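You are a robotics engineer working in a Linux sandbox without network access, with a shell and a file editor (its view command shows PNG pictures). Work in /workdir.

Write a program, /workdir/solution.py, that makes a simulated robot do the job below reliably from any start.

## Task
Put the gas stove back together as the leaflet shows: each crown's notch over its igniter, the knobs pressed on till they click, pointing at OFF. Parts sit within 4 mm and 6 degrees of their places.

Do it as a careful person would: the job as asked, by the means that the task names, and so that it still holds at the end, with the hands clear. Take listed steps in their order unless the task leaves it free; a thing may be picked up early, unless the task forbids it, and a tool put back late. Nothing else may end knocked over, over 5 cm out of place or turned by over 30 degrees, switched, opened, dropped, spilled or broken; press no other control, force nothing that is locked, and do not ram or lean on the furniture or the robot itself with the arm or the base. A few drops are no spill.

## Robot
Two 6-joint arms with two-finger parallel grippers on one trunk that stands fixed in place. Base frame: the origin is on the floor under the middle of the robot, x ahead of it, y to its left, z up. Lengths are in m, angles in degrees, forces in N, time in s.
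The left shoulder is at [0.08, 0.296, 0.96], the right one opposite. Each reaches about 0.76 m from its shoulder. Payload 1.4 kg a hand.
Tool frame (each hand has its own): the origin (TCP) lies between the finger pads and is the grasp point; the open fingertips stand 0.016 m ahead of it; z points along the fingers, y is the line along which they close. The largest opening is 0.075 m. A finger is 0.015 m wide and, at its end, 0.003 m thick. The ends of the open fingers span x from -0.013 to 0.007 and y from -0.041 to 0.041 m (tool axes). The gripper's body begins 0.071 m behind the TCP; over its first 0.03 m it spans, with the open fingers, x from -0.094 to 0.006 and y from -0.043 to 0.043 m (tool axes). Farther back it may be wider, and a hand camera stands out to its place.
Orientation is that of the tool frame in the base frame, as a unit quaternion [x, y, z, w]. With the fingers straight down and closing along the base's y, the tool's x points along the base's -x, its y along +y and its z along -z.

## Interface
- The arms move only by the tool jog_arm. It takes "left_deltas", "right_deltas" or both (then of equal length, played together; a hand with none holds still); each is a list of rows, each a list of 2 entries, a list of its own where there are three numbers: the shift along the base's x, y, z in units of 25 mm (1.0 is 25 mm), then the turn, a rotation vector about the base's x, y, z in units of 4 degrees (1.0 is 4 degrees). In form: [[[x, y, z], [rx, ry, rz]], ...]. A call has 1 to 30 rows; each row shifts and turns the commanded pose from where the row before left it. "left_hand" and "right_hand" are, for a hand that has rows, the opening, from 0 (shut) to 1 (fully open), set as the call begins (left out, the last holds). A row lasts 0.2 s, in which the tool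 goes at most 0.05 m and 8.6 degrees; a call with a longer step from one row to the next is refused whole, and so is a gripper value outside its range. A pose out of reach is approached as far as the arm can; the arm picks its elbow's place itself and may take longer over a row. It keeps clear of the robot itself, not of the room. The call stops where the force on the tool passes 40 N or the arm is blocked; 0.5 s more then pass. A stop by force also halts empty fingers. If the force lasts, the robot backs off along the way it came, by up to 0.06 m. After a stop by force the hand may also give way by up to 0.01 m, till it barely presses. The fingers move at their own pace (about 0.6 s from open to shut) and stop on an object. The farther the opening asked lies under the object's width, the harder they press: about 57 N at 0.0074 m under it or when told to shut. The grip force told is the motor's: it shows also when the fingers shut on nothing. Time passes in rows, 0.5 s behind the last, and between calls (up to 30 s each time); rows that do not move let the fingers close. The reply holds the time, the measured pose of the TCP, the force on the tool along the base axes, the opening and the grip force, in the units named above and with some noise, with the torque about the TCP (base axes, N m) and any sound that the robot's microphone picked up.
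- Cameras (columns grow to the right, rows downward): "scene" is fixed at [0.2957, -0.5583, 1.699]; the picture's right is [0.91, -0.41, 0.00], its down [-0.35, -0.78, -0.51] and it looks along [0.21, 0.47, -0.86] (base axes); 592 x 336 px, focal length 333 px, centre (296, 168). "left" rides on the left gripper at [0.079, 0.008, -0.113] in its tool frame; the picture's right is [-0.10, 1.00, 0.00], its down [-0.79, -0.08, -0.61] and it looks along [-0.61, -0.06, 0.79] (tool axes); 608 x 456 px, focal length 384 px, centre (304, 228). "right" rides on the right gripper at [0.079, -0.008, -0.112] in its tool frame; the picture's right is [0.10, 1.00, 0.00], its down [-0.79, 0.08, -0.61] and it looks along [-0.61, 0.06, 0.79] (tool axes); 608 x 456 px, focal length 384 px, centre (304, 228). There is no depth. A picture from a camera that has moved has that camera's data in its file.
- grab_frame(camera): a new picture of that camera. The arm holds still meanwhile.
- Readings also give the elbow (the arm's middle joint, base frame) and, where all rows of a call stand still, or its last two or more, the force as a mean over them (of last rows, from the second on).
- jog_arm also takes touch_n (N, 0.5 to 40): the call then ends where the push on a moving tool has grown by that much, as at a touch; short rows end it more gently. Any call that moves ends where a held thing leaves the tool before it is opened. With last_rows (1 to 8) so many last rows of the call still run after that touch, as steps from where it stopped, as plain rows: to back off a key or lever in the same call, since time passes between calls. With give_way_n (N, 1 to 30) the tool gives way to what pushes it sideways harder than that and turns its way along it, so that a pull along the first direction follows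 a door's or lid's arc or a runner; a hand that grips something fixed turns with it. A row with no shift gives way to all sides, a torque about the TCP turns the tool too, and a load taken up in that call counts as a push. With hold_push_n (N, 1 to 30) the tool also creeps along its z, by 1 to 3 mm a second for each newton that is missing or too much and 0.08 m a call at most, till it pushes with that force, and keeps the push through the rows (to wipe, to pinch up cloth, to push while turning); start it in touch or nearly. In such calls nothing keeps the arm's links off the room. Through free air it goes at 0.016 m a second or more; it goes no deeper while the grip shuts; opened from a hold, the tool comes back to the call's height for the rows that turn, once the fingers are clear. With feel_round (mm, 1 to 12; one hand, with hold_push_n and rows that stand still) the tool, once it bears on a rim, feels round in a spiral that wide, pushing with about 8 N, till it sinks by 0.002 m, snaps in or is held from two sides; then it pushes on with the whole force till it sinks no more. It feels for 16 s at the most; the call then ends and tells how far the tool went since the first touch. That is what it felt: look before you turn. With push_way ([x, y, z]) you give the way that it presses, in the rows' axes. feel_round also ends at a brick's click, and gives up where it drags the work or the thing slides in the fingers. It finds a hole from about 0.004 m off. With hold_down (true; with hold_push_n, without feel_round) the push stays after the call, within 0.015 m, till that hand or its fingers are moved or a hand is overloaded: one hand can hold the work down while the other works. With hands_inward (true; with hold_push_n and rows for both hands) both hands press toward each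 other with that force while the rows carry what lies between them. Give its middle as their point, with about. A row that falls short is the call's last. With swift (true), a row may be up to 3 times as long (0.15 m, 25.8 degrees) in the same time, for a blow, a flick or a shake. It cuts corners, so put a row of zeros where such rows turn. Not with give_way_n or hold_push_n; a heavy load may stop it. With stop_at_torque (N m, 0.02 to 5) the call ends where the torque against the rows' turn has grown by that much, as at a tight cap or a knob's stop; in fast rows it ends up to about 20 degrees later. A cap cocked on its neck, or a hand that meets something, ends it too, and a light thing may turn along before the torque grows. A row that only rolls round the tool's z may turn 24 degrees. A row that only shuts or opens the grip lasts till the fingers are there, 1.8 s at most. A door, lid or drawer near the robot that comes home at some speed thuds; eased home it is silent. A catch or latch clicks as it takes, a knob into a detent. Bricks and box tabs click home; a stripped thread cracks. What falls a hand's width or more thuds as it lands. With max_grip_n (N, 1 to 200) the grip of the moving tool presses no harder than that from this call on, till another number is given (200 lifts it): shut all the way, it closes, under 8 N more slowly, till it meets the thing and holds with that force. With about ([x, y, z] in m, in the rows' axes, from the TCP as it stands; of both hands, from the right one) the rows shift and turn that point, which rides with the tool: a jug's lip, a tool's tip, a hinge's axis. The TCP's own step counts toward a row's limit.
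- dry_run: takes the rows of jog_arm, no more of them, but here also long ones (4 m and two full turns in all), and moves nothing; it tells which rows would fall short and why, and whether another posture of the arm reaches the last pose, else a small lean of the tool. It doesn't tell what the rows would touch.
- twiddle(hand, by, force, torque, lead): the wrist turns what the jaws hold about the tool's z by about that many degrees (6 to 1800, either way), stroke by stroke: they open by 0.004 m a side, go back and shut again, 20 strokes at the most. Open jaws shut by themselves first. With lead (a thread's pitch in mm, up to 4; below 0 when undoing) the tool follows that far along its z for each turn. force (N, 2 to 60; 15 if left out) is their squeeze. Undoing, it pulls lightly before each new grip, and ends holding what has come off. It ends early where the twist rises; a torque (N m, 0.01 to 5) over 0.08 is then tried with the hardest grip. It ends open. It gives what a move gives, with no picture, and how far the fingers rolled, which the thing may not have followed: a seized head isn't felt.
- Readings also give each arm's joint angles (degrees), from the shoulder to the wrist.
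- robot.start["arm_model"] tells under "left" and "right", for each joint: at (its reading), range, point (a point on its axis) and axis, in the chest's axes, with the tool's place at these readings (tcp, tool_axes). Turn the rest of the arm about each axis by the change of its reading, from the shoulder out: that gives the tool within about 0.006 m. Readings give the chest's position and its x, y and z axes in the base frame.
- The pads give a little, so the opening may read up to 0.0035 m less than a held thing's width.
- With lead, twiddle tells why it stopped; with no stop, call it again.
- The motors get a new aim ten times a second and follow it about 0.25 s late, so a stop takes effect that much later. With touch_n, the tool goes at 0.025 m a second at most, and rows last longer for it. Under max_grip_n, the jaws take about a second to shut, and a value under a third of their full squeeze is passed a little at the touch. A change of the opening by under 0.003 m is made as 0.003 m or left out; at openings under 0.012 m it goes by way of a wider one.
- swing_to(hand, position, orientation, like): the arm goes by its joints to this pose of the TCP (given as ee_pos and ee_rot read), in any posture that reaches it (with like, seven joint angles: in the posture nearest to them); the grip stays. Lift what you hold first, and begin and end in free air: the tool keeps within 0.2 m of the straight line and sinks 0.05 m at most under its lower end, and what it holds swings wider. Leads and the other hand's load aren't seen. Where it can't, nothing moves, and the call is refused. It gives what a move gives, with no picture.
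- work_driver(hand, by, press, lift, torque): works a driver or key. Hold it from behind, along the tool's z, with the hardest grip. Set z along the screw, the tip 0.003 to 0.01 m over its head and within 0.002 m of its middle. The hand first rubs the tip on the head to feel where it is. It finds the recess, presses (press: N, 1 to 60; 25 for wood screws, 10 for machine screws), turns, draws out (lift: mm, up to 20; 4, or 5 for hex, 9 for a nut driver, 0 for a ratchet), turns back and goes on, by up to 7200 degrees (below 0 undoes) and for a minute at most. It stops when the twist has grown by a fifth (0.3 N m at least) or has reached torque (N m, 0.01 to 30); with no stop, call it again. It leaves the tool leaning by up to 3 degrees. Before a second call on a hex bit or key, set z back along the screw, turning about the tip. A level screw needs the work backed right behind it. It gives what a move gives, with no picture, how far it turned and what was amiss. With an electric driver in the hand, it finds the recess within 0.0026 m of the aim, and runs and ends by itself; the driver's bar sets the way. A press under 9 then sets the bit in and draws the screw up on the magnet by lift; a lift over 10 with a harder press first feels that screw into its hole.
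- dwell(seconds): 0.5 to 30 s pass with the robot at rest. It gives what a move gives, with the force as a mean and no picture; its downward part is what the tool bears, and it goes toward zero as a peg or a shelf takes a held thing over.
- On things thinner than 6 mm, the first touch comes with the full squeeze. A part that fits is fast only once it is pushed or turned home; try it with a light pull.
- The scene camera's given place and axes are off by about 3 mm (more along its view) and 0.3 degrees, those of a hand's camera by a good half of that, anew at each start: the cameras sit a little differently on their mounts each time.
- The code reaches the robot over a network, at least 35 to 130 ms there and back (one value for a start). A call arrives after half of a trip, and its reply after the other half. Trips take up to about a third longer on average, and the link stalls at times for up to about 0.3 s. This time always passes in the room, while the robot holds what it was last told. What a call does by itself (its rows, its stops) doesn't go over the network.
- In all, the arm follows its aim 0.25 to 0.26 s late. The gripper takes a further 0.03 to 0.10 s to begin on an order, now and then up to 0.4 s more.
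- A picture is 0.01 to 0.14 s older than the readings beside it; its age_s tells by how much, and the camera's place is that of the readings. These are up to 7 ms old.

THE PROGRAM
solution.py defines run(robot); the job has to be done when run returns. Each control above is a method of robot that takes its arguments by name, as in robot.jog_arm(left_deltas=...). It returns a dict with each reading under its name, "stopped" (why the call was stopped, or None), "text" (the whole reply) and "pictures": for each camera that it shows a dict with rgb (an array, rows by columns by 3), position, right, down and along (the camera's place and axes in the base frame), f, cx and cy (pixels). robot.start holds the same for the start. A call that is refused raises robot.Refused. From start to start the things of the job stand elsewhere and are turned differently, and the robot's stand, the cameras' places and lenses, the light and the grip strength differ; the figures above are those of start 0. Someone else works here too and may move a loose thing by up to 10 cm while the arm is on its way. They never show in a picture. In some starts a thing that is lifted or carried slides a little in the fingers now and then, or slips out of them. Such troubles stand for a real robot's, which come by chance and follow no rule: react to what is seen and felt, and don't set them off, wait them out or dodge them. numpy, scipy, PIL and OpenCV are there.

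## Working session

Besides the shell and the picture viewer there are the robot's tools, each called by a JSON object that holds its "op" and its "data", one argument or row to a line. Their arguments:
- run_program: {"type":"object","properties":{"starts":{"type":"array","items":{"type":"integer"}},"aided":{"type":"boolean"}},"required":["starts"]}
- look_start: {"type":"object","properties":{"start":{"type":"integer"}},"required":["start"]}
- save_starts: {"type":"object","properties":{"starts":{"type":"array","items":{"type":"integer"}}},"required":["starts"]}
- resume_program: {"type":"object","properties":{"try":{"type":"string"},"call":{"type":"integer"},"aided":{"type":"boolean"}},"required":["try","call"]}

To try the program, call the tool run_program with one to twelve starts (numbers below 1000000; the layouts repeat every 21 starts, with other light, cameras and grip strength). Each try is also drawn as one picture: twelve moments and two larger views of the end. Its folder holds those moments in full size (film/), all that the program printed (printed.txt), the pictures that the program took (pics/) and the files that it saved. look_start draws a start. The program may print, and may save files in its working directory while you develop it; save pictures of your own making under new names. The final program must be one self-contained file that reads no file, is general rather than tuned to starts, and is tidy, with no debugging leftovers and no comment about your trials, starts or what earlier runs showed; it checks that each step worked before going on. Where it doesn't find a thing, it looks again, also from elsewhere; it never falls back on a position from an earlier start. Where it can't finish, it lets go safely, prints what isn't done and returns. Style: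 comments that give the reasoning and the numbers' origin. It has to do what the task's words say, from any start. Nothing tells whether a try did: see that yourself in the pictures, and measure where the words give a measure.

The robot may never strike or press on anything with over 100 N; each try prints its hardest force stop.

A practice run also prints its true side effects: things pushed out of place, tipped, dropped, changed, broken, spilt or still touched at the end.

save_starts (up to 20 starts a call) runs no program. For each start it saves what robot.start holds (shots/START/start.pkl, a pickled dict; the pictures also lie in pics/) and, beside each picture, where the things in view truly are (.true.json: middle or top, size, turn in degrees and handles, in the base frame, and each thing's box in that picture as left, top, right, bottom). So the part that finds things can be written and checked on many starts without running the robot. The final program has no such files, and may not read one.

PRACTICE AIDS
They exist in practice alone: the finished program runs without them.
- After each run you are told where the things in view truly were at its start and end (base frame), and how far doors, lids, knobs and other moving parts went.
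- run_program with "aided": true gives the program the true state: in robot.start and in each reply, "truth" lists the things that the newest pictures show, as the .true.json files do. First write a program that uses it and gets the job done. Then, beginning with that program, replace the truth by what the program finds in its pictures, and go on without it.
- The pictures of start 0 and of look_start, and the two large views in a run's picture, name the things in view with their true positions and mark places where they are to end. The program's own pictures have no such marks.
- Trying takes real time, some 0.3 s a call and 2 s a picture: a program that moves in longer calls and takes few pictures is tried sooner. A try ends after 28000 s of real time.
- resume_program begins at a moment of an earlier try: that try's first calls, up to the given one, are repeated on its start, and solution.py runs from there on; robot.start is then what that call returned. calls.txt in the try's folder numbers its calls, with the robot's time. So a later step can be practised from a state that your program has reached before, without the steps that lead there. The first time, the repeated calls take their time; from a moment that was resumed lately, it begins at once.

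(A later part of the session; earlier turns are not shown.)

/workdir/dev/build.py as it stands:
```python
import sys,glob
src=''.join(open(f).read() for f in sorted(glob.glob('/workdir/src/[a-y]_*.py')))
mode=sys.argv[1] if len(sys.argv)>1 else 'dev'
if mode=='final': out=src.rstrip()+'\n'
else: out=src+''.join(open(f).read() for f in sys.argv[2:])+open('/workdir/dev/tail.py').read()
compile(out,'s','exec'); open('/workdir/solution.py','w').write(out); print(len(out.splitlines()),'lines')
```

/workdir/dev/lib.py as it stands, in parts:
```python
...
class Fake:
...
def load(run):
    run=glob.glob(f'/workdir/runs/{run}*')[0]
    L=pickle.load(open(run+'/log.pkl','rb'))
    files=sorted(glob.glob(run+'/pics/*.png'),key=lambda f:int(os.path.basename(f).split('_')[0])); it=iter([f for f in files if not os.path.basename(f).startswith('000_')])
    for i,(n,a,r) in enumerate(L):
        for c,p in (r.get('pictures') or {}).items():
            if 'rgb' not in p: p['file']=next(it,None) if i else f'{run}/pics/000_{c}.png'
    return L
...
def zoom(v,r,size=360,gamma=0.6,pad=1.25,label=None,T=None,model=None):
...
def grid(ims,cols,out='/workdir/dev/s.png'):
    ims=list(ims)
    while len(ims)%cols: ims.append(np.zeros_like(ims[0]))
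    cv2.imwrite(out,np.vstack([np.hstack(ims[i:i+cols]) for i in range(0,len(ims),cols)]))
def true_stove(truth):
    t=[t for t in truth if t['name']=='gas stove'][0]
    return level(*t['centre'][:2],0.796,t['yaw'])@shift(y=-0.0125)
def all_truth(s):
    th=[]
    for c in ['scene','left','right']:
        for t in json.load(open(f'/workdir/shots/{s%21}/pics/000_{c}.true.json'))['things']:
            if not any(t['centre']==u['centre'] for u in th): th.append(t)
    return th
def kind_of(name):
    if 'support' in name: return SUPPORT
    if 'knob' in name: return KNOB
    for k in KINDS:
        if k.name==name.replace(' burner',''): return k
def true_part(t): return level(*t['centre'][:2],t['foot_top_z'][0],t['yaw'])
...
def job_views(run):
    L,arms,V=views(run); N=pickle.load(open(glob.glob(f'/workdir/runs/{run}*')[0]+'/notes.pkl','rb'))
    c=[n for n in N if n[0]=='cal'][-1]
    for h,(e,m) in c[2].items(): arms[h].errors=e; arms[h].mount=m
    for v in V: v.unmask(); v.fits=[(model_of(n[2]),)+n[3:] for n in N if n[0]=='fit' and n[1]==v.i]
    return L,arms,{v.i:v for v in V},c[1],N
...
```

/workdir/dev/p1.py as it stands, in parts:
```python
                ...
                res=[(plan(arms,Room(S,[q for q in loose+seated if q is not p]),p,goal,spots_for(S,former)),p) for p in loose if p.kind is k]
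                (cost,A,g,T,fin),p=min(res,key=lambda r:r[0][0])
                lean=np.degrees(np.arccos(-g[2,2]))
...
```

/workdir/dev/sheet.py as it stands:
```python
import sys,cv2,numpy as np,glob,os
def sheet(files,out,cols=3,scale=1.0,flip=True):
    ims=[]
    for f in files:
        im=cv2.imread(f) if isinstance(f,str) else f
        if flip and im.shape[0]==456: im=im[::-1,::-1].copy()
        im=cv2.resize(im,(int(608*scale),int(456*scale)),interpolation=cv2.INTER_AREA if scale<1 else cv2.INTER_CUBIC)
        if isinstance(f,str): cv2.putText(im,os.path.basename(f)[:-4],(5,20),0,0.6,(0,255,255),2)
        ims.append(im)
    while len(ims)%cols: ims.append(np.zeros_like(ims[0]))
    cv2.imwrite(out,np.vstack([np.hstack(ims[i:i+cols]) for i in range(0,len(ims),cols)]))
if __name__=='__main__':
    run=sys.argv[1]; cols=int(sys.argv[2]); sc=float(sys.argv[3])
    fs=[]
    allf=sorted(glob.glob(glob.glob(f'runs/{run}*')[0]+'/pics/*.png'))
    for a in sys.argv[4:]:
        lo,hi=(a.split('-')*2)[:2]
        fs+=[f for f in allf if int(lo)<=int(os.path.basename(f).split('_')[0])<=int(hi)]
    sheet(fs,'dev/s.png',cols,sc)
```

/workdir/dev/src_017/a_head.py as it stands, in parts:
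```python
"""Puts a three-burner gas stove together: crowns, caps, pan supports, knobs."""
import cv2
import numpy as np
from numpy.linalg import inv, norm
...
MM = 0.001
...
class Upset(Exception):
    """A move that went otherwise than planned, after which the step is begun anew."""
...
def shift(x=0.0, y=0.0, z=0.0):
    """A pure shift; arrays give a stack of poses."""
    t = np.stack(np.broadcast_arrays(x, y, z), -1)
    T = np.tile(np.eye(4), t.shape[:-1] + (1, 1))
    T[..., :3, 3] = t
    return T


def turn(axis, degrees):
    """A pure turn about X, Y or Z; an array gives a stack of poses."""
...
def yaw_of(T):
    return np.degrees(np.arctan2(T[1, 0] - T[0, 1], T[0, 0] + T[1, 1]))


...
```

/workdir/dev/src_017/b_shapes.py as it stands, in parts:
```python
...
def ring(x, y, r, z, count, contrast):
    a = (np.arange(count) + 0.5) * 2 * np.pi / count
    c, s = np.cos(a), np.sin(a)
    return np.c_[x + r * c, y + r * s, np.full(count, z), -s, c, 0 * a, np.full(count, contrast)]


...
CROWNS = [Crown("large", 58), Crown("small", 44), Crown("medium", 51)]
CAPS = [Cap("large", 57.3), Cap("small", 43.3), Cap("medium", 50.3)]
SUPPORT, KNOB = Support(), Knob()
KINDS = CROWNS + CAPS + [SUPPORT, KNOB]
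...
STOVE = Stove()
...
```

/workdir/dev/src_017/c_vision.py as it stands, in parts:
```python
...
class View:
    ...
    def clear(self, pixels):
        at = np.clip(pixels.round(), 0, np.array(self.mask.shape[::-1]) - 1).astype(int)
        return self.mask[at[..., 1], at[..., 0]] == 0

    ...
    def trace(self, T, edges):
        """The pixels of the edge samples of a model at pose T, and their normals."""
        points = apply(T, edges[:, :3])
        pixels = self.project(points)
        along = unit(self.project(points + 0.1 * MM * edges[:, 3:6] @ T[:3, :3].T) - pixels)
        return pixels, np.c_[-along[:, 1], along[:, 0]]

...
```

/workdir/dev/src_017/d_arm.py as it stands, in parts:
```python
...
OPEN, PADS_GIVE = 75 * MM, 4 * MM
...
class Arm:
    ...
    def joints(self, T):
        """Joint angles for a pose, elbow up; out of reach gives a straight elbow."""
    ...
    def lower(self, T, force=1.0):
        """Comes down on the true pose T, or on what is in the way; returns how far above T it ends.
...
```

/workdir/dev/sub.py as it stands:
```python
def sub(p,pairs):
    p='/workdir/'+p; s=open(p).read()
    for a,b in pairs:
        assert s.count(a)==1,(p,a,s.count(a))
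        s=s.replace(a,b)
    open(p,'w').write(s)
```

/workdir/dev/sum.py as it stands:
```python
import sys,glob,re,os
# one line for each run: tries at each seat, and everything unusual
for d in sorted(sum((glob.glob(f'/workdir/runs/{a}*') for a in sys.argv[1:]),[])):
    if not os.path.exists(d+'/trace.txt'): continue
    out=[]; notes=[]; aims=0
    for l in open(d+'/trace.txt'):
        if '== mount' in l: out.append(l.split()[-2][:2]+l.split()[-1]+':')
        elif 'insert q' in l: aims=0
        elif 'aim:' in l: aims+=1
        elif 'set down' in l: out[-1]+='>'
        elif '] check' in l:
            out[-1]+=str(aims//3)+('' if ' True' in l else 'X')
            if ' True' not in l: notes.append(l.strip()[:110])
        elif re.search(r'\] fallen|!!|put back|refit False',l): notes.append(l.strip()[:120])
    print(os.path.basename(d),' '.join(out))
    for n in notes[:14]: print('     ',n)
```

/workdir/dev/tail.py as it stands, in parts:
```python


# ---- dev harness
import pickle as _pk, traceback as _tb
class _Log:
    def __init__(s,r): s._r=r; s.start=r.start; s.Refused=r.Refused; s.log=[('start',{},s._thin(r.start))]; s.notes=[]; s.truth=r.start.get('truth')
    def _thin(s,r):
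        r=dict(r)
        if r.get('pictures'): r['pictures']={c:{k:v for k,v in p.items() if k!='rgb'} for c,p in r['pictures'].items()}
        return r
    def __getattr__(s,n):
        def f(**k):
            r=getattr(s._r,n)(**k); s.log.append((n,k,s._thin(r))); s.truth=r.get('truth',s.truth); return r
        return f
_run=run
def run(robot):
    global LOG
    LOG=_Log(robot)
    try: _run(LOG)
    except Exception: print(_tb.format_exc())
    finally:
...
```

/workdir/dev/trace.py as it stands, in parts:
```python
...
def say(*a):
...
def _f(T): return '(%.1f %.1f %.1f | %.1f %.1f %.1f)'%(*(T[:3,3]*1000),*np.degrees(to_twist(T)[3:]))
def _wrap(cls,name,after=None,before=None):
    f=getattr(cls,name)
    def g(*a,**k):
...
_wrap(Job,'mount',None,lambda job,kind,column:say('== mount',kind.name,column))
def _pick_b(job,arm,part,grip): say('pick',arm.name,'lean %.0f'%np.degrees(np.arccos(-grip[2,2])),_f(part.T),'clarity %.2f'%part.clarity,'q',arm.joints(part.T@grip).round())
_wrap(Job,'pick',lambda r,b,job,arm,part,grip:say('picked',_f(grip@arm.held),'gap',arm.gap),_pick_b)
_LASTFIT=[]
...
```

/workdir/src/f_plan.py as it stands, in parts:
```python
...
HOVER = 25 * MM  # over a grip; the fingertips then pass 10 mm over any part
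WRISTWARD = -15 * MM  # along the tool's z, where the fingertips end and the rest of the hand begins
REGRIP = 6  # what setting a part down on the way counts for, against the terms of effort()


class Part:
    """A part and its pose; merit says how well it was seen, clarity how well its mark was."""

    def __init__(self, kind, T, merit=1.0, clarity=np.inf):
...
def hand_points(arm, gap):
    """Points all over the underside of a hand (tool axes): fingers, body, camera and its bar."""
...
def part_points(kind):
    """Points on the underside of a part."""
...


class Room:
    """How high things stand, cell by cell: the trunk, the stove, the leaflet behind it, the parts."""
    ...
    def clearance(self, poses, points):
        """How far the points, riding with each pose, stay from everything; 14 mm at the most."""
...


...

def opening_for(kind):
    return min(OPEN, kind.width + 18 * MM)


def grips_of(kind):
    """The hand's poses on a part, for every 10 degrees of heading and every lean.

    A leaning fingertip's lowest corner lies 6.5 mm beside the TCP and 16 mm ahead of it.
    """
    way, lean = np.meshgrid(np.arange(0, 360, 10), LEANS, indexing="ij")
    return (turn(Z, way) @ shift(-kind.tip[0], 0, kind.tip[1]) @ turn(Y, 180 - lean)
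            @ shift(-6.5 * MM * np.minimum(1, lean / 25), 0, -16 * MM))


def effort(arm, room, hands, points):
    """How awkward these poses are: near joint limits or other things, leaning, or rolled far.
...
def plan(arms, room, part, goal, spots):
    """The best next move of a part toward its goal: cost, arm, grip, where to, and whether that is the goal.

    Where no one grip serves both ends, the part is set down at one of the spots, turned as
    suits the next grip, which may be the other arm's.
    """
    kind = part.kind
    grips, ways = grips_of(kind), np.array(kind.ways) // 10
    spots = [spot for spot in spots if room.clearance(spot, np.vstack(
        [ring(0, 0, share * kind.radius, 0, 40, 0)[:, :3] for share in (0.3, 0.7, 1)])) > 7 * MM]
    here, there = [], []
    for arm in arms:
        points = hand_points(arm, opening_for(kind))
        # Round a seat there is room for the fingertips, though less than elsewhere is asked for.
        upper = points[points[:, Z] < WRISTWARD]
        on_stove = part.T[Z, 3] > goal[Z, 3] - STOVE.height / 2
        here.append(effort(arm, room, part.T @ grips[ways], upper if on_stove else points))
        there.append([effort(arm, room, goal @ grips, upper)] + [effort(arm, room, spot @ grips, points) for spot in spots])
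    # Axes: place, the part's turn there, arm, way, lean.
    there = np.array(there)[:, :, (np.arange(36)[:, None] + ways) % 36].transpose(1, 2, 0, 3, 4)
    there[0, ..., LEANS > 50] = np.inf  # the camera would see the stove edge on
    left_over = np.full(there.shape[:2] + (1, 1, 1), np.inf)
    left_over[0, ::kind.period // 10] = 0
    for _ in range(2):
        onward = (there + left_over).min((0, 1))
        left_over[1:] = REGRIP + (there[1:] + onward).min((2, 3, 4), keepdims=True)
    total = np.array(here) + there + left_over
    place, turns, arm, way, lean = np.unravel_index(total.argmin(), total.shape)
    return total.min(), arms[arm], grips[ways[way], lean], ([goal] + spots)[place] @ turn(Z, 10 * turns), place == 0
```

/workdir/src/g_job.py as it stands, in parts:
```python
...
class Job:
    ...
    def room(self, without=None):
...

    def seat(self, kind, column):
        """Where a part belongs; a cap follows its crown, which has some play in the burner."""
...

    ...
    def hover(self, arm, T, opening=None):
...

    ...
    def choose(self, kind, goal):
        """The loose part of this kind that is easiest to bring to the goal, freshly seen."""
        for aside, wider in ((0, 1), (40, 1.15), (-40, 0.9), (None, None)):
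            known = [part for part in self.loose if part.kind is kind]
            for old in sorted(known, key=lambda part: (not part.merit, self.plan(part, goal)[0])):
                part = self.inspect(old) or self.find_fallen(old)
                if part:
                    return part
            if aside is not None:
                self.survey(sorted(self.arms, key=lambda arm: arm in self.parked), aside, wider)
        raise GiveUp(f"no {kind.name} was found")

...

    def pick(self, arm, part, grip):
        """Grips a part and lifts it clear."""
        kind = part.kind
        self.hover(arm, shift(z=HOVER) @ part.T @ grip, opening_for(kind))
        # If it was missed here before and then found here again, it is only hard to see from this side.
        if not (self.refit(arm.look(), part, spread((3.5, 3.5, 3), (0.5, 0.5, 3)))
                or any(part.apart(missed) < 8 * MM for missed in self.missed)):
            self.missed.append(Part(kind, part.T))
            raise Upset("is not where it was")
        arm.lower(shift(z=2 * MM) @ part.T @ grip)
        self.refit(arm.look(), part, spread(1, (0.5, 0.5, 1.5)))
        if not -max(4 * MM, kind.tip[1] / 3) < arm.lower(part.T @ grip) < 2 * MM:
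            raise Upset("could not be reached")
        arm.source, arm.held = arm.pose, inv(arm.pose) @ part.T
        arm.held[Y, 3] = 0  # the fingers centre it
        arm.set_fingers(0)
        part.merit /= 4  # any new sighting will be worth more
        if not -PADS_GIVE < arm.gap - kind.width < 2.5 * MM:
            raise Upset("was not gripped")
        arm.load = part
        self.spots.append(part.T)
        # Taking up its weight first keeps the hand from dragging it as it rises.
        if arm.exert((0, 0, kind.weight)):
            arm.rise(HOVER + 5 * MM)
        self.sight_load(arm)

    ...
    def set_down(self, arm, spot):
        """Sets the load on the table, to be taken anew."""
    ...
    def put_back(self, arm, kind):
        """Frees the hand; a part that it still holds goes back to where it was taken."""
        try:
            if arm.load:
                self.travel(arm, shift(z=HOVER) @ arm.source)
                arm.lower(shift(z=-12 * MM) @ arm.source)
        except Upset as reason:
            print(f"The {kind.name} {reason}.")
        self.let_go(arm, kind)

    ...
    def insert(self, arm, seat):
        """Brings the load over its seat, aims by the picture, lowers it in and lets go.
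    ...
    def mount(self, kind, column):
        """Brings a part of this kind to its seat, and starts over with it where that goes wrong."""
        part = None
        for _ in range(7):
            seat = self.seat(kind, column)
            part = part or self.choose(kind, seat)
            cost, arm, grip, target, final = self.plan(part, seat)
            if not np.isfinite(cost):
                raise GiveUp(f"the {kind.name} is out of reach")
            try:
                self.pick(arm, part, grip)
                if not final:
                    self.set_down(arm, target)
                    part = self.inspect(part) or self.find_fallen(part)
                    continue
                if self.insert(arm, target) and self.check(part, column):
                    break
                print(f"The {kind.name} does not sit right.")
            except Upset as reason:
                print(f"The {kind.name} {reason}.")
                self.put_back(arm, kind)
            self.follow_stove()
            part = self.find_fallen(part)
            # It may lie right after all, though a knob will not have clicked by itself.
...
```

```bash
cd /workdir; python3 dev/sum.py 018; grep -n "stove (" runs/018_start15/trace.txt | head -2 | cut -c1-400; tail -12 runs/018_start15/trace.txt | cut -c1-170
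```

```text
018_start13 cr0:1 cr2:1 cr1:1 ca0:1 ca2:1 ca1:1 su0:1 su2:1 su1:1 kn0:1 kn2:1 kn1:>1
      [163]   !! stop stopped in row 6 (right hand): the held thing left the tool; the comma
      [163] put back False
      [171] fallen small crown (449.7 -414.3 771.7 | 1.2 -1.7 -162.9) -> (446.3 -419.2 746.9 | -14.0 54.5 -144.6)
      [390]   !! stop stopped in row 6 (left hand): the held thing left the tool; the comman
      [390] put back False
      [398] fallen pan support (626.0 269.7 864.4 | -0.2 -3.0 2.7) -> (569.6 276.5 742.3 | 0.0 0.0 18.8)
018_start15 cr0:1 cr2:>1 cr1:1 ca0:1 ca2:4 ca1:1 su0:1 su2:1 su1:
018_start16 cr0:1 cr2:1 cr1:1 ca0:1 ca2:1 ca1:1 su0:1 su2:1 su1:2 kn0:1 kn2:1 kn1:1
018_start19 cr0:1 cr2:1 cr1:1 ca0:1 ca2:1 ca1:1 su0:2 su2:1 su1:2 kn0:1 kn2:1 kn1:1
      [452]   !! stop stopped in row 5 (right hand): the held thing left the tool; the comma
      [452] put back False
      [460] fallen pan support (710.9 -336.2 851.6 | -3.4 -3.2 76.6) -> (678.3 -325.9 745.8 | 0.0 0.0 68.3)
018_start20 cr0:1 cr2:1 cr1:1 ca0:1 ca2:1 ca1:1 su0:1 su2:1 su1:>1 kn0:1 kn2:1 kn1:>1
      [229]   !! stop stopped in row 6 (right hand): the held thing left the tool; the comma
      [229] put back False
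      [239] fallen large cap (388.1 -190.9 778.4 | 1.0 -1.7 2.2) -> (376.7 -192.4 745.1 | 0.0 0.0 -2.5)
      [540]   !! stop stopped in row 6 (right hand): the held thing left the tool; the comma
      [540] put back False
      [549] fallen pan support (544.9 199.7 809.1 | 2.4 -4.7 50.3) -> (526.0 182.4 745.1 | 0.0 0.0 50.3)
      [750]   refit False 0.00 (0.0 -0.0 0.0 | 0.0 0.0 0.0)
      [750] put back False
      [758] fallen knob (390.1 29.5 745.1 | 0.0 0.0 31.0) -> (354.8 98.4 745.1 | 0.0 0.0 24.4)
1:[46] stove (600.2 -45.8 803.0 | -0.0 -0.0 -94.2) [('small cap', np.float64(0.83)), ('pan suppo', np.float64(0.71)), ('large cap', np.float64(0.76)), ('small cro', np.float64(0.76)), ('medium ca', np.float64(0.75)), ('pan suppo', np.float64(0.71)), ('medium cr', np.float64(0.71)), ('large cro', np.float64(0.69)), ('knob', np.float64(0.66)), ('knob', np.float64(0.64)), ('knob', np.float64(0.61)), 
[533]   stove 0.89 71 (-0.2 1.0 1.4 | 0.4 0.1 -0.1)
[533]   aim: part off (-1.9 0.1 11.9 | 0.2 -0.0 0.2)
[536]   lower 0.5 calls 3 (0.4 0.1 0.5 | -0.1 0.1 -0.1) F [ 2.2  0.4 -2.3]
[547]   lower 7.0 calls 11 (-0.0 1.5 7.0 | 0.1 -0.0 0.0) F [-1.9 -0.8 -3. ]
[548]   refit True 0.76 (0.2 0.6 -0.5 | 0.4 0.1 0.1)
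[548]   stove 0.89 57 (-1.4 0.4 0.8 | 0.4 0.2 0.1)
[548]   aim: part off (-1.2 0.2 2.2 | -0.0 0.3 -0.0)
[551]   rise (-2.2 -0.2 30.9 | -0.2 0.7 -0.1)
[553]   stove 0.99 79 (-0.5 0.6 0.0 | -0.0 -0.0 0.1)
[553]   refit True 0.69 (-0.0 -0.9 -3.0 | -0.6 -0.2 0.1)
[553] check pan support True (-0.2 -0.3 -0.8 | -0.3 0.4 -179.9) aimed (-0.2 -1.2 2.2 | -0.1 0.5 180.0)
[553] == mount pan support 1
```

View /workdir/runs/018_start15/film.png

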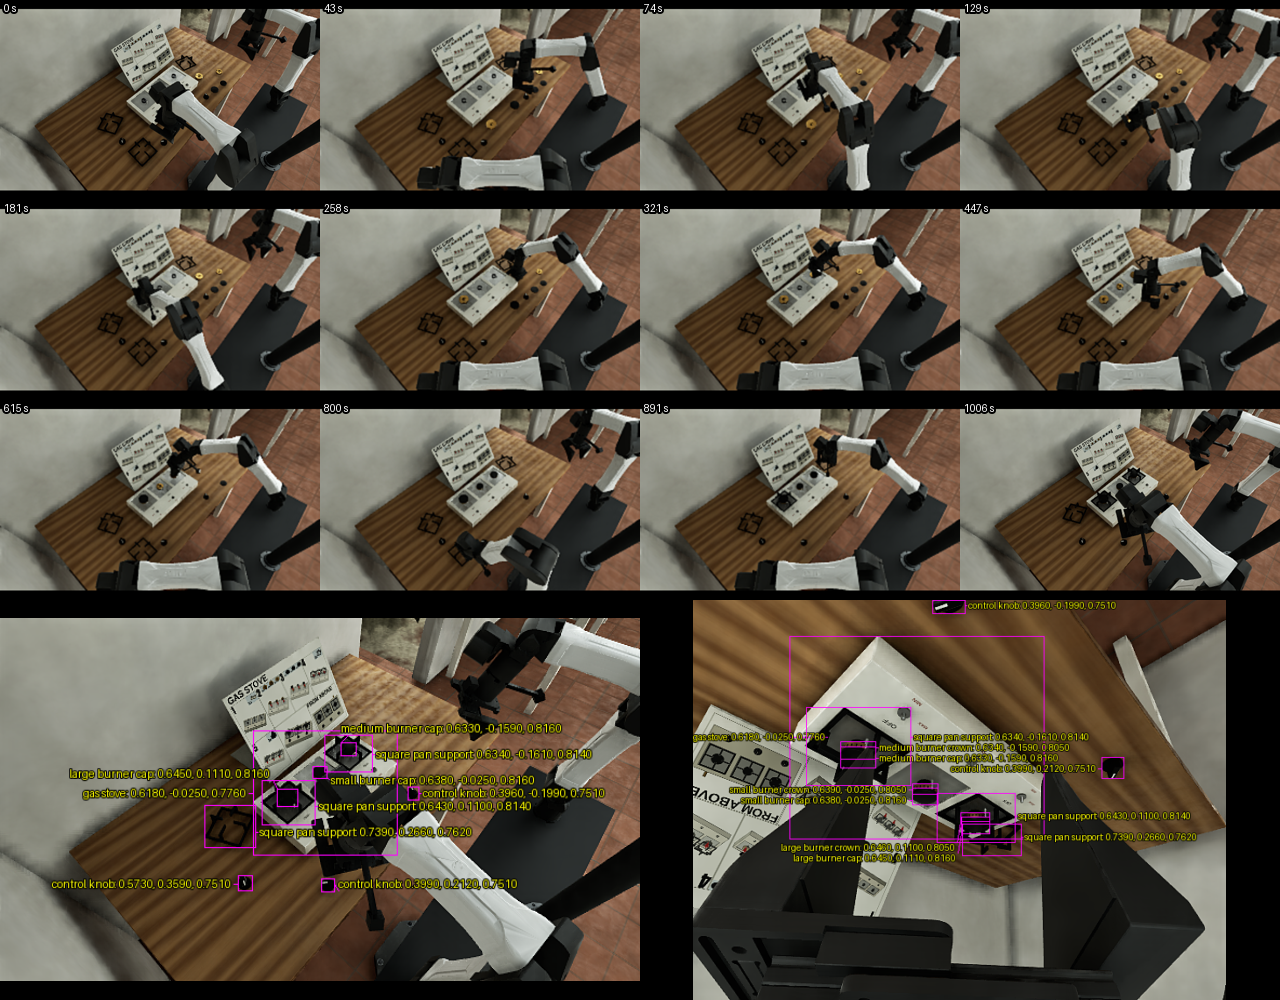

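```bash
cd /workdir; cat > dev/m1.py <<'E'
exec(open('/workdir/dev/lib.py').read())
rng=np.random.default_rng(int(sys.argv[1])); N=int(sys.argv[2]); cases=[]
def foot(k): return np.vstack([part_points(k)]+[ring(0,0,r*min(k.radius,0.05),0,16,0)[:,:3] for r in (.3,.7)])*[1,1,0]
for s in range(21):
    st=pickle.load(open(f'shots/{s}/start.pkl','rb')); arms=[Arm(Fake(st),h) for h in('right','left')]
    S=true_stove(all_truth(s)); S[2,3]=0.797; loose=[Part(kind_of(t['name']),true_part(t)) for t in all_truth(s) if kind_of(t['name'])]; seated=[]
    for kinds in (CROWNS,CAPS,[SUPPORT]*3,[KNOB]*3):
        for c in (0,2,1):
            k=kinds[c]; cand=[p for p in loose if p.kind is k]
            p=min(cand,key=lambda p:norm(p.T[:2,3]-(S@shift(STOVE.columns[c],-0.2))[:2,3]))
            others=[q for q in loose+seated if q is not p]; room=Room(S,others); g=grips_of(k)[np.array(k.ways)//10]
            for n in range(N):
                for _ in range(50):
                    a=rng.uniform(0,2*np.pi); r=rng.uniform(0.04,0.1); T=shift(r*np.cos(a),r*np.sin(a))@p.T@turn(Z,rng.uniform(-15,15))
                    if T[0,3]>0.33 and room.clearance(T,foot(k))>7.9*MM: break
                else: continue
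                cost=min(effort(A,room,T@g,hand_points(A,opening_for(k))).min() for A in arms)
                cases.append((s,k.name,c,T,cost,S,[(q.kind.name,q.T) for q in others]))
            loose.remove(p); p.T=S@shift(STOVE.columns[c],*k.seat); seated.append(p)
pickle.dump(cases,open('dev/moves.pkl','wb'))
for nm in sorted({c[1] for c in cases}):
    own=[c for c in cases if c[1]==nm]; print(nm,len(own),'no grip',sum(not np.isfinite(c[4]) for c in own),'cost>12',sum(12<c[4]<np.inf for c in own))
for c in cases:
    if not np.isfinite(c[4]): print(c[0],c[1],c[2],c[3][:2,3].round(3),round(yaw_of(c[3])),'on stove axes',(inv(c[5])@c[3])[:2,3].round(3))
E
time python3 dev/m1.py 0 10
```

```text
knob 630 no grip 2 cost>12 0
large cap 210 no grip 0 cost>12 0
large crown 210 no grip 0 cost>12 0
medium cap 210 no grip 0 cost>12 0
medium crown 210 no grip 0 cost>12 0
pan support 629 no grip 18 cost>12 0
small cap 210 no grip 0 cost>12 0
small crown 210 no grip 0 cost>12 0
0 pan support 2 [ 0.825 -0.395] 156 on stove axes [0.374 0.225]
0 pan support 2 [ 0.825 -0.37 ] 168 on stove axes [0.348 0.226]
0 pan support 2 [ 0.794 -0.448] 148 on stove axes [0.426 0.193]
0 pan support 2 [ 0.825 -0.353] 158 on stove axes [0.331 0.226]
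0 pan support 2 [ 0.814 -0.333] 162 on stove axes [0.311 0.216]
0 pan support 2 [ 0.825 -0.412] 148 on stove axes [0.391 0.225]
1 pan support 2 [ 0.789 -0.528] 8 on stove axes [0.423 0.268]
3 pan support 2 [ 0.747 -0.371] 139 on stove axes [0.363 0.109]
3 pan support 2 [ 0.764 -0.445] 130 on stove axes [0.439 0.116]
5 pan support 1 [0.749 0.317] 130 on stove axes [-0.35   0.152]
5 pan support 1 [0.71  0.266] 123 on stove axes [-0.299  0.114]
10 pan support 1 [0.84  0.281] 161 on stove axes [-0.327  0.211]
10 pan support 1 [0.839 0.308] 169 on stove axes [-0.354  0.212]
10 pan support 1 [0.831 0.275] 148 on stove axes [-0.322  0.202]
11 pan support 2 [ 0.721 -0.353] 49 on stove axes [0.338 0.127]
12 knob 1 [0.611 0.334] -9 on stove axes [-0.454  0.035]
15 pan support 1 [0.78  0.338] -142 on stove axes [-0.369  0.162]
16 pan support 2 [ 0.776 -0.467] -55 on stove axes [0.469 0.162]
18 knob 0 [0.423 0.107] -9 on stove axes [-0.149 -0.139]
19 pan support 2 [ 0.768 -0.334] -117 on stove axes [0.318 0.138]
real	0m50.146s
user	0m49.046s
sys	0m0.451s
```

```bash
cd /workdir; cat > /tmp/e.py <<'E'
exec(open('/workdir/dev/sub.py').read())
sub('src/a_head.py',[('''import cv2
''','''from collections import namedtuple

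import cv2
''')])
sub('src/f_plan.py',[
('''REGRIP = 6  # what setting a part down on the way counts for, against the terms of effort()
''','''REGRIP = 6  # what setting a part down on the way counts for, against the terms of effort()
LAST_RESORT = 25  # the same for a grip that is askew, and turns the part into line as it shuts

# approach is the hand's pose on the part before the fingers shut, grip the one after it.
Move = namedtuple("Move", "cost arm opening approach grip target final")
'''),
('''def opening_for(kind):
    return min(OPEN, kind.width + 18 * MM)


def grips_of(kind):''','''def opening_for(kind, askew=0):
    """9 mm of room on each side, also at the ends of the 40 mm of a bar that pass between the fingers."""
    return min(OPEN, kind.width + 18 * MM + 40 * MM * np.sin(np.radians(abs(askew))))


def grips_of(kind, askew=0):'''),
('''    return (turn(Z, way) @ shift(-kind.tip[0], 0, kind.tip[1]) @ turn(Y, 180 - lean)''',
 '''    return (turn(Z, way) @ shift(-kind.tip[0], 0, kind.tip[1]) @ turn(Z, askew) @ turn(Y, 180 - lean)'''),
('''    """The best next move of a part toward its goal: cost, arm, grip, where to, and whether that is the goal.
''','''    """The best next move of a part toward its goal.
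'''),
('''    here, there = [], []
    for arm in arms:
        points = hand_points(arm, opening_for(kind))
        # Round a seat there is room for the fingertips, though less than elsewhere is asked for.
        upper = points[points[:, Z] < WRISTWARD]
        on_stove = part.T[Z, 3] > goal[Z, 3] - STOVE.height / 2
        here.append(effort(arm, room, part.T @ grips[ways], upper if on_stove else points))
        there.append([effort(arm, room, goal @ grips, upper)] + [effort(arm, room, spot @ grips, points) for spot in spots])
    # Axes: place, the part's turn there, arm, way, lean.
    there = np.array(there)[:, :, (np.arange(36)[:, None] + ways) % 36].transpose(1, 2, 0, 3, 4)
''','''    skews = (0, 15, -15, 30, -30, 45, -45) if kind in (SUPPORT, KNOB) else (0,)

    def rate(arm, T, askew=0, ways=slice(None)):
        points = hand_points(arm, opening_for(kind, askew))
        if T[Z, 3] > goal[Z, 3] - STOVE.height / 2:
            # Round a seat there is room for the fingertips, though less than elsewhere is asked for.
            points = points[points[:, Z] < WRISTWARD]
        return effort(arm, room, T @ grips_of(kind, askew)[ways], points) + (LAST_RESORT + abs(askew) / 5) * bool(askew)

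    here = np.array([[rate(arm, part.T, askew, ways) for arm in arms] for askew in skews])
    there = np.array([[rate(arm, T) for arm in arms] for T in [goal] + spots])
    # Axes: place, the part's turn there, arm, way, lean.
    there = there[:, :, (np.arange(36)[:, None] + ways) % 36].transpose(0, 2, 1, 3, 4)
'''),
('''    grips, ways = grips_of(kind), np.array(kind.ways) // 10
''','''    ways = np.array(kind.ways) // 10
'''),
('''    total = np.array(here) + there + left_over
''','''    total = here.min(0) + there + left_over
'''),
('''    return total.min(), arms[arm], grips[ways[way], lean], ([goal] + spots)[place] @ turn(Z, 10 * turns), place == 0
''','''    askew = skews[here[:, arm, way, lean].argmin()]
    approach, grip = (grips_of(kind, degrees)[ways[way], lean] for degrees in (askew, 0))
    target = ([goal] + spots)[place] @ turn(Z, 10 * turns)
    return Move(total.min(), arms[arm], opening_for(kind, askew), approach, grip, target, place == 0)
''')])
sub('src/g_job.py',[
('self.plan(part, goal)[0]','self.plan(part, goal).cost'),
('''    def pick(self, arm, part, grip):
        """Grips a part and lifts it clear."""
        kind = part.kind
        self.hover(arm, shift(z=HOVER) @ part.T @ grip, opening_for(kind))
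''','''    def pick(self, part, move):
        """Grips a part and lifts it clear."""
        arm, kind = move.arm, part.kind
        self.hover(arm, shift(z=HOVER) @ part.T @ move.approach, move.opening)
'''),
('''        arm.lower(shift(z=2 * MM) @ part.T @ grip)
''','''        arm.lower(shift(z=2 * MM) @ part.T @ move.approach)
'''),
('''< arm.lower(part.T @ grip) < 2 * MM:
            raise Upset("could not be reached")
''','''< arm.lower(part.T @ move.approach) < 2 * MM:
            raise Upset("could not be reached")
        part.T = part.T @ move.approach @ inv(move.grip)
'''),
('''            cost, arm, grip, target, final = self.plan(part, seat)
            if not np.isfinite(cost):''','''            move = self.plan(part, seat)
            if not np.isfinite(move.cost):'''),
('''                self.pick(arm, part, grip)
                if not final:
                    self.set_down(arm, target)''','''                self.pick(part, move)
                if not move.final:
                    self.set_down(move.arm, move.target)'''),
('''                if self.insert(arm, target) and''','''                if self.insert(move.arm, move.target) and'''),
('''                print(f"The {kind.name} {reason}.")
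                self.put_back(arm, kind)''','''                print(f"The {kind.name} {reason}.")
                self.put_back(move.arm, kind)'''),
])
sub('dev/trace.py',[
('''def _pick_b(job,arm,part,grip): say('pick',arm.name,'lean %.0f'%np.degrees(np.arccos(-grip[2,2])),_f(part.T),'clarity %.2f'%part.clarity,'q',arm.joints(part.T@grip).round())
_wrap(Job,'pick',lambda r,b,job,arm,part,grip:say('picked',_f(grip@arm.held),'gap',arm.gap),_pick_b)''',
'''def _pick_b(job,part,m): say('pick',m.arm.name,'lean %.0f'%np.degrees(np.arccos(-m.grip[2,2])),_f(part.T),'clarity %.2f cost %.0f'%(part.clarity,m.cost),'askew %.0f'%yaw_of(m.approach@inv(m.grip)),'q',m.arm.joints(part.T@m.approach).round())
_wrap(Job,'pick',lambda r,b,job,part,m:say('picked',_f(m.grip@m.arm.held),'gap',m.arm.gap),_pick_b)''')])
sub('dev/p1.py',[('(cost,A,g,T,fin),p=','(cost,A,_,_,g,T,fin),p=')])
E
python3 /tmp/e.py; cat > dev/m2.py <<'E'
exec(open('/workdir/dev/lib.py').read())
cases=pickle.load(open('dev/moves.pkl','rb')); K={k.name:k for k in KINDS}
for s,nm,c,T,cost,S,others in cases:
    if np.isfinite(cost): continue
    st=pickle.load(open(f'shots/{s}/start.pkl','rb')); job=Job(Fake(st)); job.stove=S; p=Part(K[nm],T); job.loose=[Part(K[n],U) for n,U in others]+[p]
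    t0=time.time(); m=job.plan(p,job.seat(p.kind,c))
    print(s,nm,c,T[:2,3].round(3),round(yaw_of(T)),'cost %.0f'%m.cost,m.arm.name,'askew %.0f'%yaw_of(m.approach@inv(m.grip)),'lean %.0f'%np.degrees(np.arccos(-m.grip[2,2])),m.final,'dist %.3f'%min(norm(T[:2,3]-A.base[:2]) for A in job.arms),'%.1fs'%(time.time()-t0))
E
python3 dev/m2.py; python3 dev/p1.py 0 8 12
```

```text
0 pan support 2 [ 0.825 -0.395] 156 cost inf right askew 0 lean 0 True dist 0.771 0.3s
0 pan support 2 [ 0.825 -0.37 ] 168 cost inf right askew 0 lean 0 True dist 0.768 0.3s
0 pan support 2 [ 0.794 -0.448] 148 cost 55 right askew 15 lean 60 False dist 0.749 0.3s
0 pan support 2 [ 0.825 -0.353] 158 cost inf right askew 0 lean 0 True dist 0.767 0.3s
0 pan support 2 [ 0.814 -0.333] 162 cost inf right askew 0 lean 0 True dist 0.755 0.3s
0 pan support 2 [ 0.825 -0.412] 148 cost inf right askew 0 lean 0 True dist 0.773 0.3s
1 pan support 2 [ 0.789 -0.528] 8 cost inf right askew 0 lean 0 True dist 0.764 0.2s
3 pan support 2 [ 0.747 -0.371] 139 cost 36 right askew 15 lean 50 True dist 0.691 0.3s
3 pan support 2 [ 0.764 -0.445] 130 cost 50 right askew 15 lean 60 False dist 0.719 0.4s
5 pan support 1 [0.749 0.317] 130 cost 37 left askew -15 lean 50 True dist 0.689 0.2s
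5 pan support 1 [0.71  0.266] 123 cost 37 left askew 15 lean 50 True dist 0.650 0.1s
10 pan support 1 [0.84  0.281] 161 cost inf right askew 0 lean 0 True dist 0.781 0.3s
10 pan support 1 [0.839 0.308] 169 cost inf right askew 0 lean 0 True dist 0.779 0.3s
10 pan support 1 [0.831 0.275] 148 cost inf right askew 0 lean 0 True dist 0.772 0.3s
11 pan support 2 [ 0.721 -0.353] 49 cost 35 right askew 15 lean 50 True dist 0.664 0.2s
12 knob 1 [0.611 0.334] -9 cost 39 left askew -15 lean 50 True dist 0.552 0.6s
15 pan support 1 [0.78  0.338] -142 cost 51 left askew -15 lean 60 False dist 0.721 0.2s
16 pan support 2 [ 0.776 -0.467] -55 cost 62 right askew 30 lean 60 False dist 0.735 0.2s
18 knob 0 [0.423 0.107] -9 cost 40 left askew -15 lean 40 True dist 0.411 0.6s
19 pan support 2 [ 0.768 -0.334] -117 cost 38 right askew 15 lean 50 True dist 0.709 0.2s
0 r0/16>l35 r40/8 r45/8 l50/13 r35/6 r45/7 l35/6 l0/18>r50 r60/21>r45 l20/5 r0/15>r10 l35/6 14s
8 l50/8 r45/7 r50/8 l50/8 r45/7 r50/8 l50/7 r50/7 r50/11 l30/7 l0/16>r30 r0/17>r30 11s
12 r45/7 r0/15>r30 r35/6 r45/7 r30/6 r35/6 l40/7 r30/6 l35/21>r45 l25/5 r10/5 l50/12 10s
```

```bash
cd /workdir; python3 dev/build.py dev dev/trace.py; grep -h "check.*crown" runs/018_*/trace.txt runs/017_*/trace.txt| cut -c1-130; awk '/== mount small crown/,/== mount large cap/' runs/018_start19/trace.txt | cut -c1-140; awk '/== mount medium cap/,/== mount small cap/' runs/018_start15/trace.txt | grep -E "aim|insert|picked|check|lower"| cut -c1-140
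```

```text
1634 lines
[93] check large crown True (-0.8 0.1 -0.0 | 0.2 0.1 0.5) aimed (-1.0 -0.7 0.2 | -0.8 -0.0 0.2)
[146] check medium crown True (-0.3 -0.2 0.2 | 0.2 -0.1 0.4) aimed (-0.4 -0.5 0.4 | 0.3 -0.3 -0.2)
[220] check small crown True (-0.6 -0.5 -0.2 | 0.1 0.0 -0.5) aimed (0.1 -1.8 0.4 | -0.5 -0.3 0.1)
[96] check large crown True (-0.8 -1.2 0.2 | -0.0 0.0 0.0) aimed (-1.2 -1.6 0.2 | -0.9 0.2 -0.1)
[177] check medium crown True (-0.5 -1.4 0.4 | -0.0 -0.2 -0.0) aimed (-0.3 -1.3 1.5 | -0.2 0.0 -0.0)
[235] check small crown True (0.4 -0.8 -0.1 | -0.0 0.1 -0.2) aimed (0.7 -1.4 1.4 | 0.1 -0.5 -0.3)
[96] check large crown True (-0.8 -1.0 0.2 | 0.1 0.0 -0.6) aimed (0.1 -0.8 -0.2 | -0.3 0.3 -0.1)
[142] check medium crown True (0.4 -0.7 0.0 | 0.2 -0.1 -0.5) aimed (0.3 0.2 2.9 | -0.2 0.1 -0.6)
[200] check small crown True (0.2 -0.5 -0.2 | -0.1 0.0 0.5) aimed (1.4 -0.4 -0.2 | -1.2 -0.8 -1.8)
[95] check large crown True (-0.7 -1.0 0.2 | 0.1 0.0 -0.1) aimed (-0.6 -1.1 3.6 | 0.3 0.1 0.1)
[147] check medium crown True (-1.0 -0.8 0.3 | 0.1 -0.1 0.2) aimed (-0.3 -2.5 0.6 | -1.2 -0.2 0.6)
[198] check small crown True (1.0 -1.0 -0.0 | -0.2 0.1 -1.1) aimed (1.1 -1.7 0.3 | -1.0 -0.1 -0.6)
[100] check large crown True (0.4 -0.4 -0.1 | 0.1 0.1 1.2) aimed (0.6 -0.8 1.4 | -0.7 -0.1 0.4)
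[152] check medium crown True (-0.8 -1.2 0.2 | 0.1 -0.2 -0.8) aimed (-0.2 -1.4 -0.0 | 0.2 -0.3 0.2)
[208] check small crown True (-0.7 -1.2 0.2 | -0.0 -0.1 -0.3) aimed (-0.6 -0.8 -0.0 | 0.1 0.2 0.3)
[136] check large crown True (-1.2 1.0 0.2 | 0.1 -0.1 -0.0) aimed (-1.1 0.2 0.6 | -0.4 0.2 -0.3)
[190] check medium crown True (-0.8 -1.1 0.2 | 0.2 -0.0 0.0) aimed (-0.8 -1.6 0.7 | -0.3 0.0 -0.1)
[232] check small crown True (-0.4 -1.2 0.2 | 0.1 -0.0 0.1) aimed (-1.1 -1.9 2.3 | -0.1 -0.0 0.3)
[94] check large crown True (-0.4 -0.5 -0.4 | -0.0 -0.2 -0.6) aimed (-0.6 0.1 0.3 | -0.1 0.0 0.2)
[147] check medium crown True (-0.6 -1.4 0.4 | -0.1 -0.0 1.1) aimed (-1.4 -2.0 0.1 | -0.9 0.2 1.0)
[197] check small crown True (-0.9 -0.4 -0.1 | -0.0 0.0 -0.0) aimed (-0.9 -1.3 -0.1 | -1.1 -0.1 1.7)
[132] check large crown True (-1.7 -0.4 0.2 | 0.2 0.1 0.2) aimed (-1.5 0.4 4.1 | 0.2 -0.2 -0.1)
[217] check medium crown True (-0.9 -0.8 0.0 | 0.3 -0.1 -0.4) aimed (-0.6 -0.4 0.2 | -0.4 0.0 0.0)
[265] check small crown True (0.4 -0.8 -0.0 | -0.1 -0.0 -0.3) aimed (0.7 -1.5 1.2 | -0.8 -0.2 0.2)
[102] check large crown True (-0.4 -0.3 -0.5 | 0.0 0.0 0.2) aimed (-0.6 0.4 2.8 | 0.5 -0.2 0.9)
[148] check medium crown True (-0.8 -0.9 0.1 | 0.2 -0.2 -0.4) aimed (-1.3 -1.0 1.4 | -0.3 -0.3 -0.1)
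[198] check small crown True (-0.1 -0.6 -0.3 | -0.1 0.0 0.4) aimed (-0.1 -0.6 2.6 | -0.5 0.0 0.3)
[147] == mount small crown 1
[149] pick right lean 45 (455.8 -410.0 745.8 | -0.0 -0.0 -140.6) clarity 1.36 q [-11.  29. 136. -28.  14.  14.]
[151]   refit True 0.91 (-1.1 -0.9 -3.6 | 0.3 -0.5 -0.3)
[158]   lower -0.4 calls 7 (0.4 -0.3 -0.4 | -0.1 -0.1 0.0) F [ 0.9 -0.2  0.8]
[159]   refit True 0.85 (0.3 0.9 -0.2 | 0.1 -0.2 -0.2)
[162]   lower -0.8 calls 3 (0.5 -0.3 -0.8 | 0.0 -0.4 0.0) F [ 1.4 -0.6 -0.3]
[165]   rise (-2.3 0.8 27.8 | 0.1 0.1 0.2)
[166]   refit True 0.84 (-0.2 -0.0 0.9 | 1.3 0.8 0.1)
[166] picked (0.1 -0.7 1.6 | 1.1 0.5 0.1) gap 0.0428
[166] insert q [26. 62. 55. 19. -0. -1.]
[169]   refit True 0.80 (0.2 -0.6 -0.4 | -1.7 -0.6 0.1)
[169]   stove 0.89 169 (-0.4 0.8 0.9 | 0.2 -0.0 -0.2)
[169]   aim: part off (0.1 -6.9 32.4 | 0.4 1.4 -0.2)
[174]   lower -3.7 calls 5 (-0.0 -0.4 -3.7 | 0.1 -0.2 -0.2) F [ 2.8  1.9 -1.2]
[175]   refit True 0.73 (-0.1 -0.7 0.1 | 0.0 0.1 -2.8)
[175]   stove 0.80 165 (1.8 1.7 1.4 | 0.3 0.0 -0.4)
[175]   aim: part off (-2.0 2.3 16.9 | 0.0 -0.2 -2.8)
[179]   lower -0.5 calls 4 (-0.5 -0.1 -0.5 | 0.2 -0.0 -0.2) F [ 0.1  0.5 -0.5]
[192]   lower 4.8 calls 13 (0.1 -0.4 4.8 | 0.0 0.2 0.0) F [-1.9 -1.1 -0.7]
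[193]   refit True 0.76 (0.2 -0.3 0.1 | -0.8 -0.3 -0.6)
[193]   stove 0.82 147 (1.8 2.0 1.0 | 0.3 -0.0 -0.4)
[193]   aim: part off (-2.0 -0.3 0.3 | 0.3 1.0 -0.6)
[196]   rise (-2.5 -2.4 27.1 | -0.6 1.1 -0.0)
[198]   stove 0.87 156 (0.1 0.6 0.7 | 0.2 -0.1 -0.3)
[198]   refit True 0.76 (-0.1 0.7 -0.3 | 0.9 0.3 -0.5)
[198] check small crown True (1.0 -1.0 -0.0 | -0.2 0.1 -1.1) aimed (1.1 -1.7 0.3 | -1.0 -0.1 -0.6)
[198] == mount large cap 0
[299]   lower 0.6 calls 7 (0.4 0.1 0.6 | -0.1 -0.0 0.1) F [-1.1 -0.7  0.6]
[307]   lower -1.0 calls 7 (0.9 -0.2 -1.0 | 0.0 -0.1 -0.0) F [ 0.3  0.3 -0.3]
[311] picked (-0.8 -0.5 1.3 | 0.5 -0.4 0.0) gap 0.0498
[311] insert q [11. 52. 65. 28. -2. -4.]
[313]   aim: part off (-1.2 -4.3 24.5 | -0.7 0.8 -0.3)
[316]   lower 0.0 calls 3 (0.5 0.3 0.0 | -0.1 -0.0 -0.1) F [-0.6  0.1 -1.6]
[317]   aim: part off (-0.6 0.8 14.2 | 0.0 0.2 -0.0)
[319]   lower -1.8 calls 2 (-0.5 0.1 -1.8 | 0.2 0.1 0.0) F [ 3.4  0.2 -2.3]
[329]   lower 9.1 calls 10 (0.8 -0.6 9.1 | -0.0 0.2 -0.0) F [-1.9 -0.8 -1.6]
[330]   aim: part off (-0.6 0.5 4.9 | -0.3 2.9 0.2)
[332]   aim: part off (-2.3 0.4 20.0 | 0.2 -1.2 0.2)
[337]   lower 0.4 calls 5 (-0.1 0.1 0.4 | 0.1 0.2 0.0) F [-2.7  0.  -1. ]
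[338]   aim: part off (-1.0 -0.9 16.1 | 0.3 0.0 -0.0)
[342]   lower -1.6 calls 4 (0.1 -0.3 -1.6 | -0.1 -0.1 0.1) F [ 6.   1.3 -2. ]
[349]   lower 11.1 calls 7 (-0.9 -0.4 11.1 | 0.2 -0.2 -0.1) F [-2.1 -0.4 -0.7]
[350]   aim: part off (-2.5 -1.0 6.7 | 0.4 2.7 -0.1)
[352]   aim: part off (-1.7 -0.3 14.7 | -0.2 -1.6 -0.4)
[352]   lower -0.4 calls 0 (0.2 -0.3 -0.4 | 0.2 -1.6 -0.4) F [ 3.1  1.  -1.4]
[353]   aim: part off (-1.7 -0.3 14.7 | -0.2 -1.7 -0.4)
[360]   lower 0.0 calls 7 (0.5 0.0 0.0 | 0.1 -0.0 0.3) F [-1.8 -0.4 -2. ]
[370]   lower 8.2 calls 10 (1.8 0.2 8.2 | -0.1 0.1 0.2) F [ 0.7  0.2 -1.6]
[371]   aim: part off (-2.2 -1.1 4.9 | -0.7 2.7 0.3)
[373]   aim: part off (-5.4 -0.1 20.0 | 0.6 -0.8 0.2)
[380]   lower -1.7 calls 7 (0.4 -0.0 -1.7 | 0.1 -0.3 -0.1) F [-1.5 -0.6 -2.2]
[381]   aim: part off (-0.5 -0.8 13.2 | 0.1 -0.4 -0.2)
[385]   lower -0.9 calls 4 (0.7 -0.1 -0.9 | -0.0 -0.3 0.3) F [ 2.   0.  -0.8]
[396]   lower 6.5 calls 11 (0.0 0.3 6.5 | -0.1 0.2 -0.2) F [-3.5 -1.  -0.9]
[397]   aim: part off (-1.0 0.5 1.6 | 0.4 -1.1 -0.4)
[402] check medium cap True (-1.0 -0.9 0.5 | 0.3 -0.4 79.6) aimed (-0.1 -1.1 1.6 | 1.2 -0.0 79.6)
```

```bash
cd /workdir; cat > dev/z1.py <<'E'
exec(open('/workdir/dev/lib.py').read())
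# z1.py RUN:id,id ...  zoom on the part fitted in those frames
ims=[]
for a in sys.argv[1:]:
    run,ids=a.split(':'); L,arms,V,S,N=job_views(run)
    for i in map(int,ids.split(',')):
        v=V[i]; m,T0,T,sh=[f for f in v.fits if f[0] is not STOVE][-1]
        ims.append(zoom(v,None,size=500,T=T,model=m,gamma=0.8,pad=1.1,label='%d %.2f'%(i,sh)))
grid(ims,3)
E
python3 dev/z1.py 018_start19:159,166,169,175,193,198
```

```text
(no output)
```

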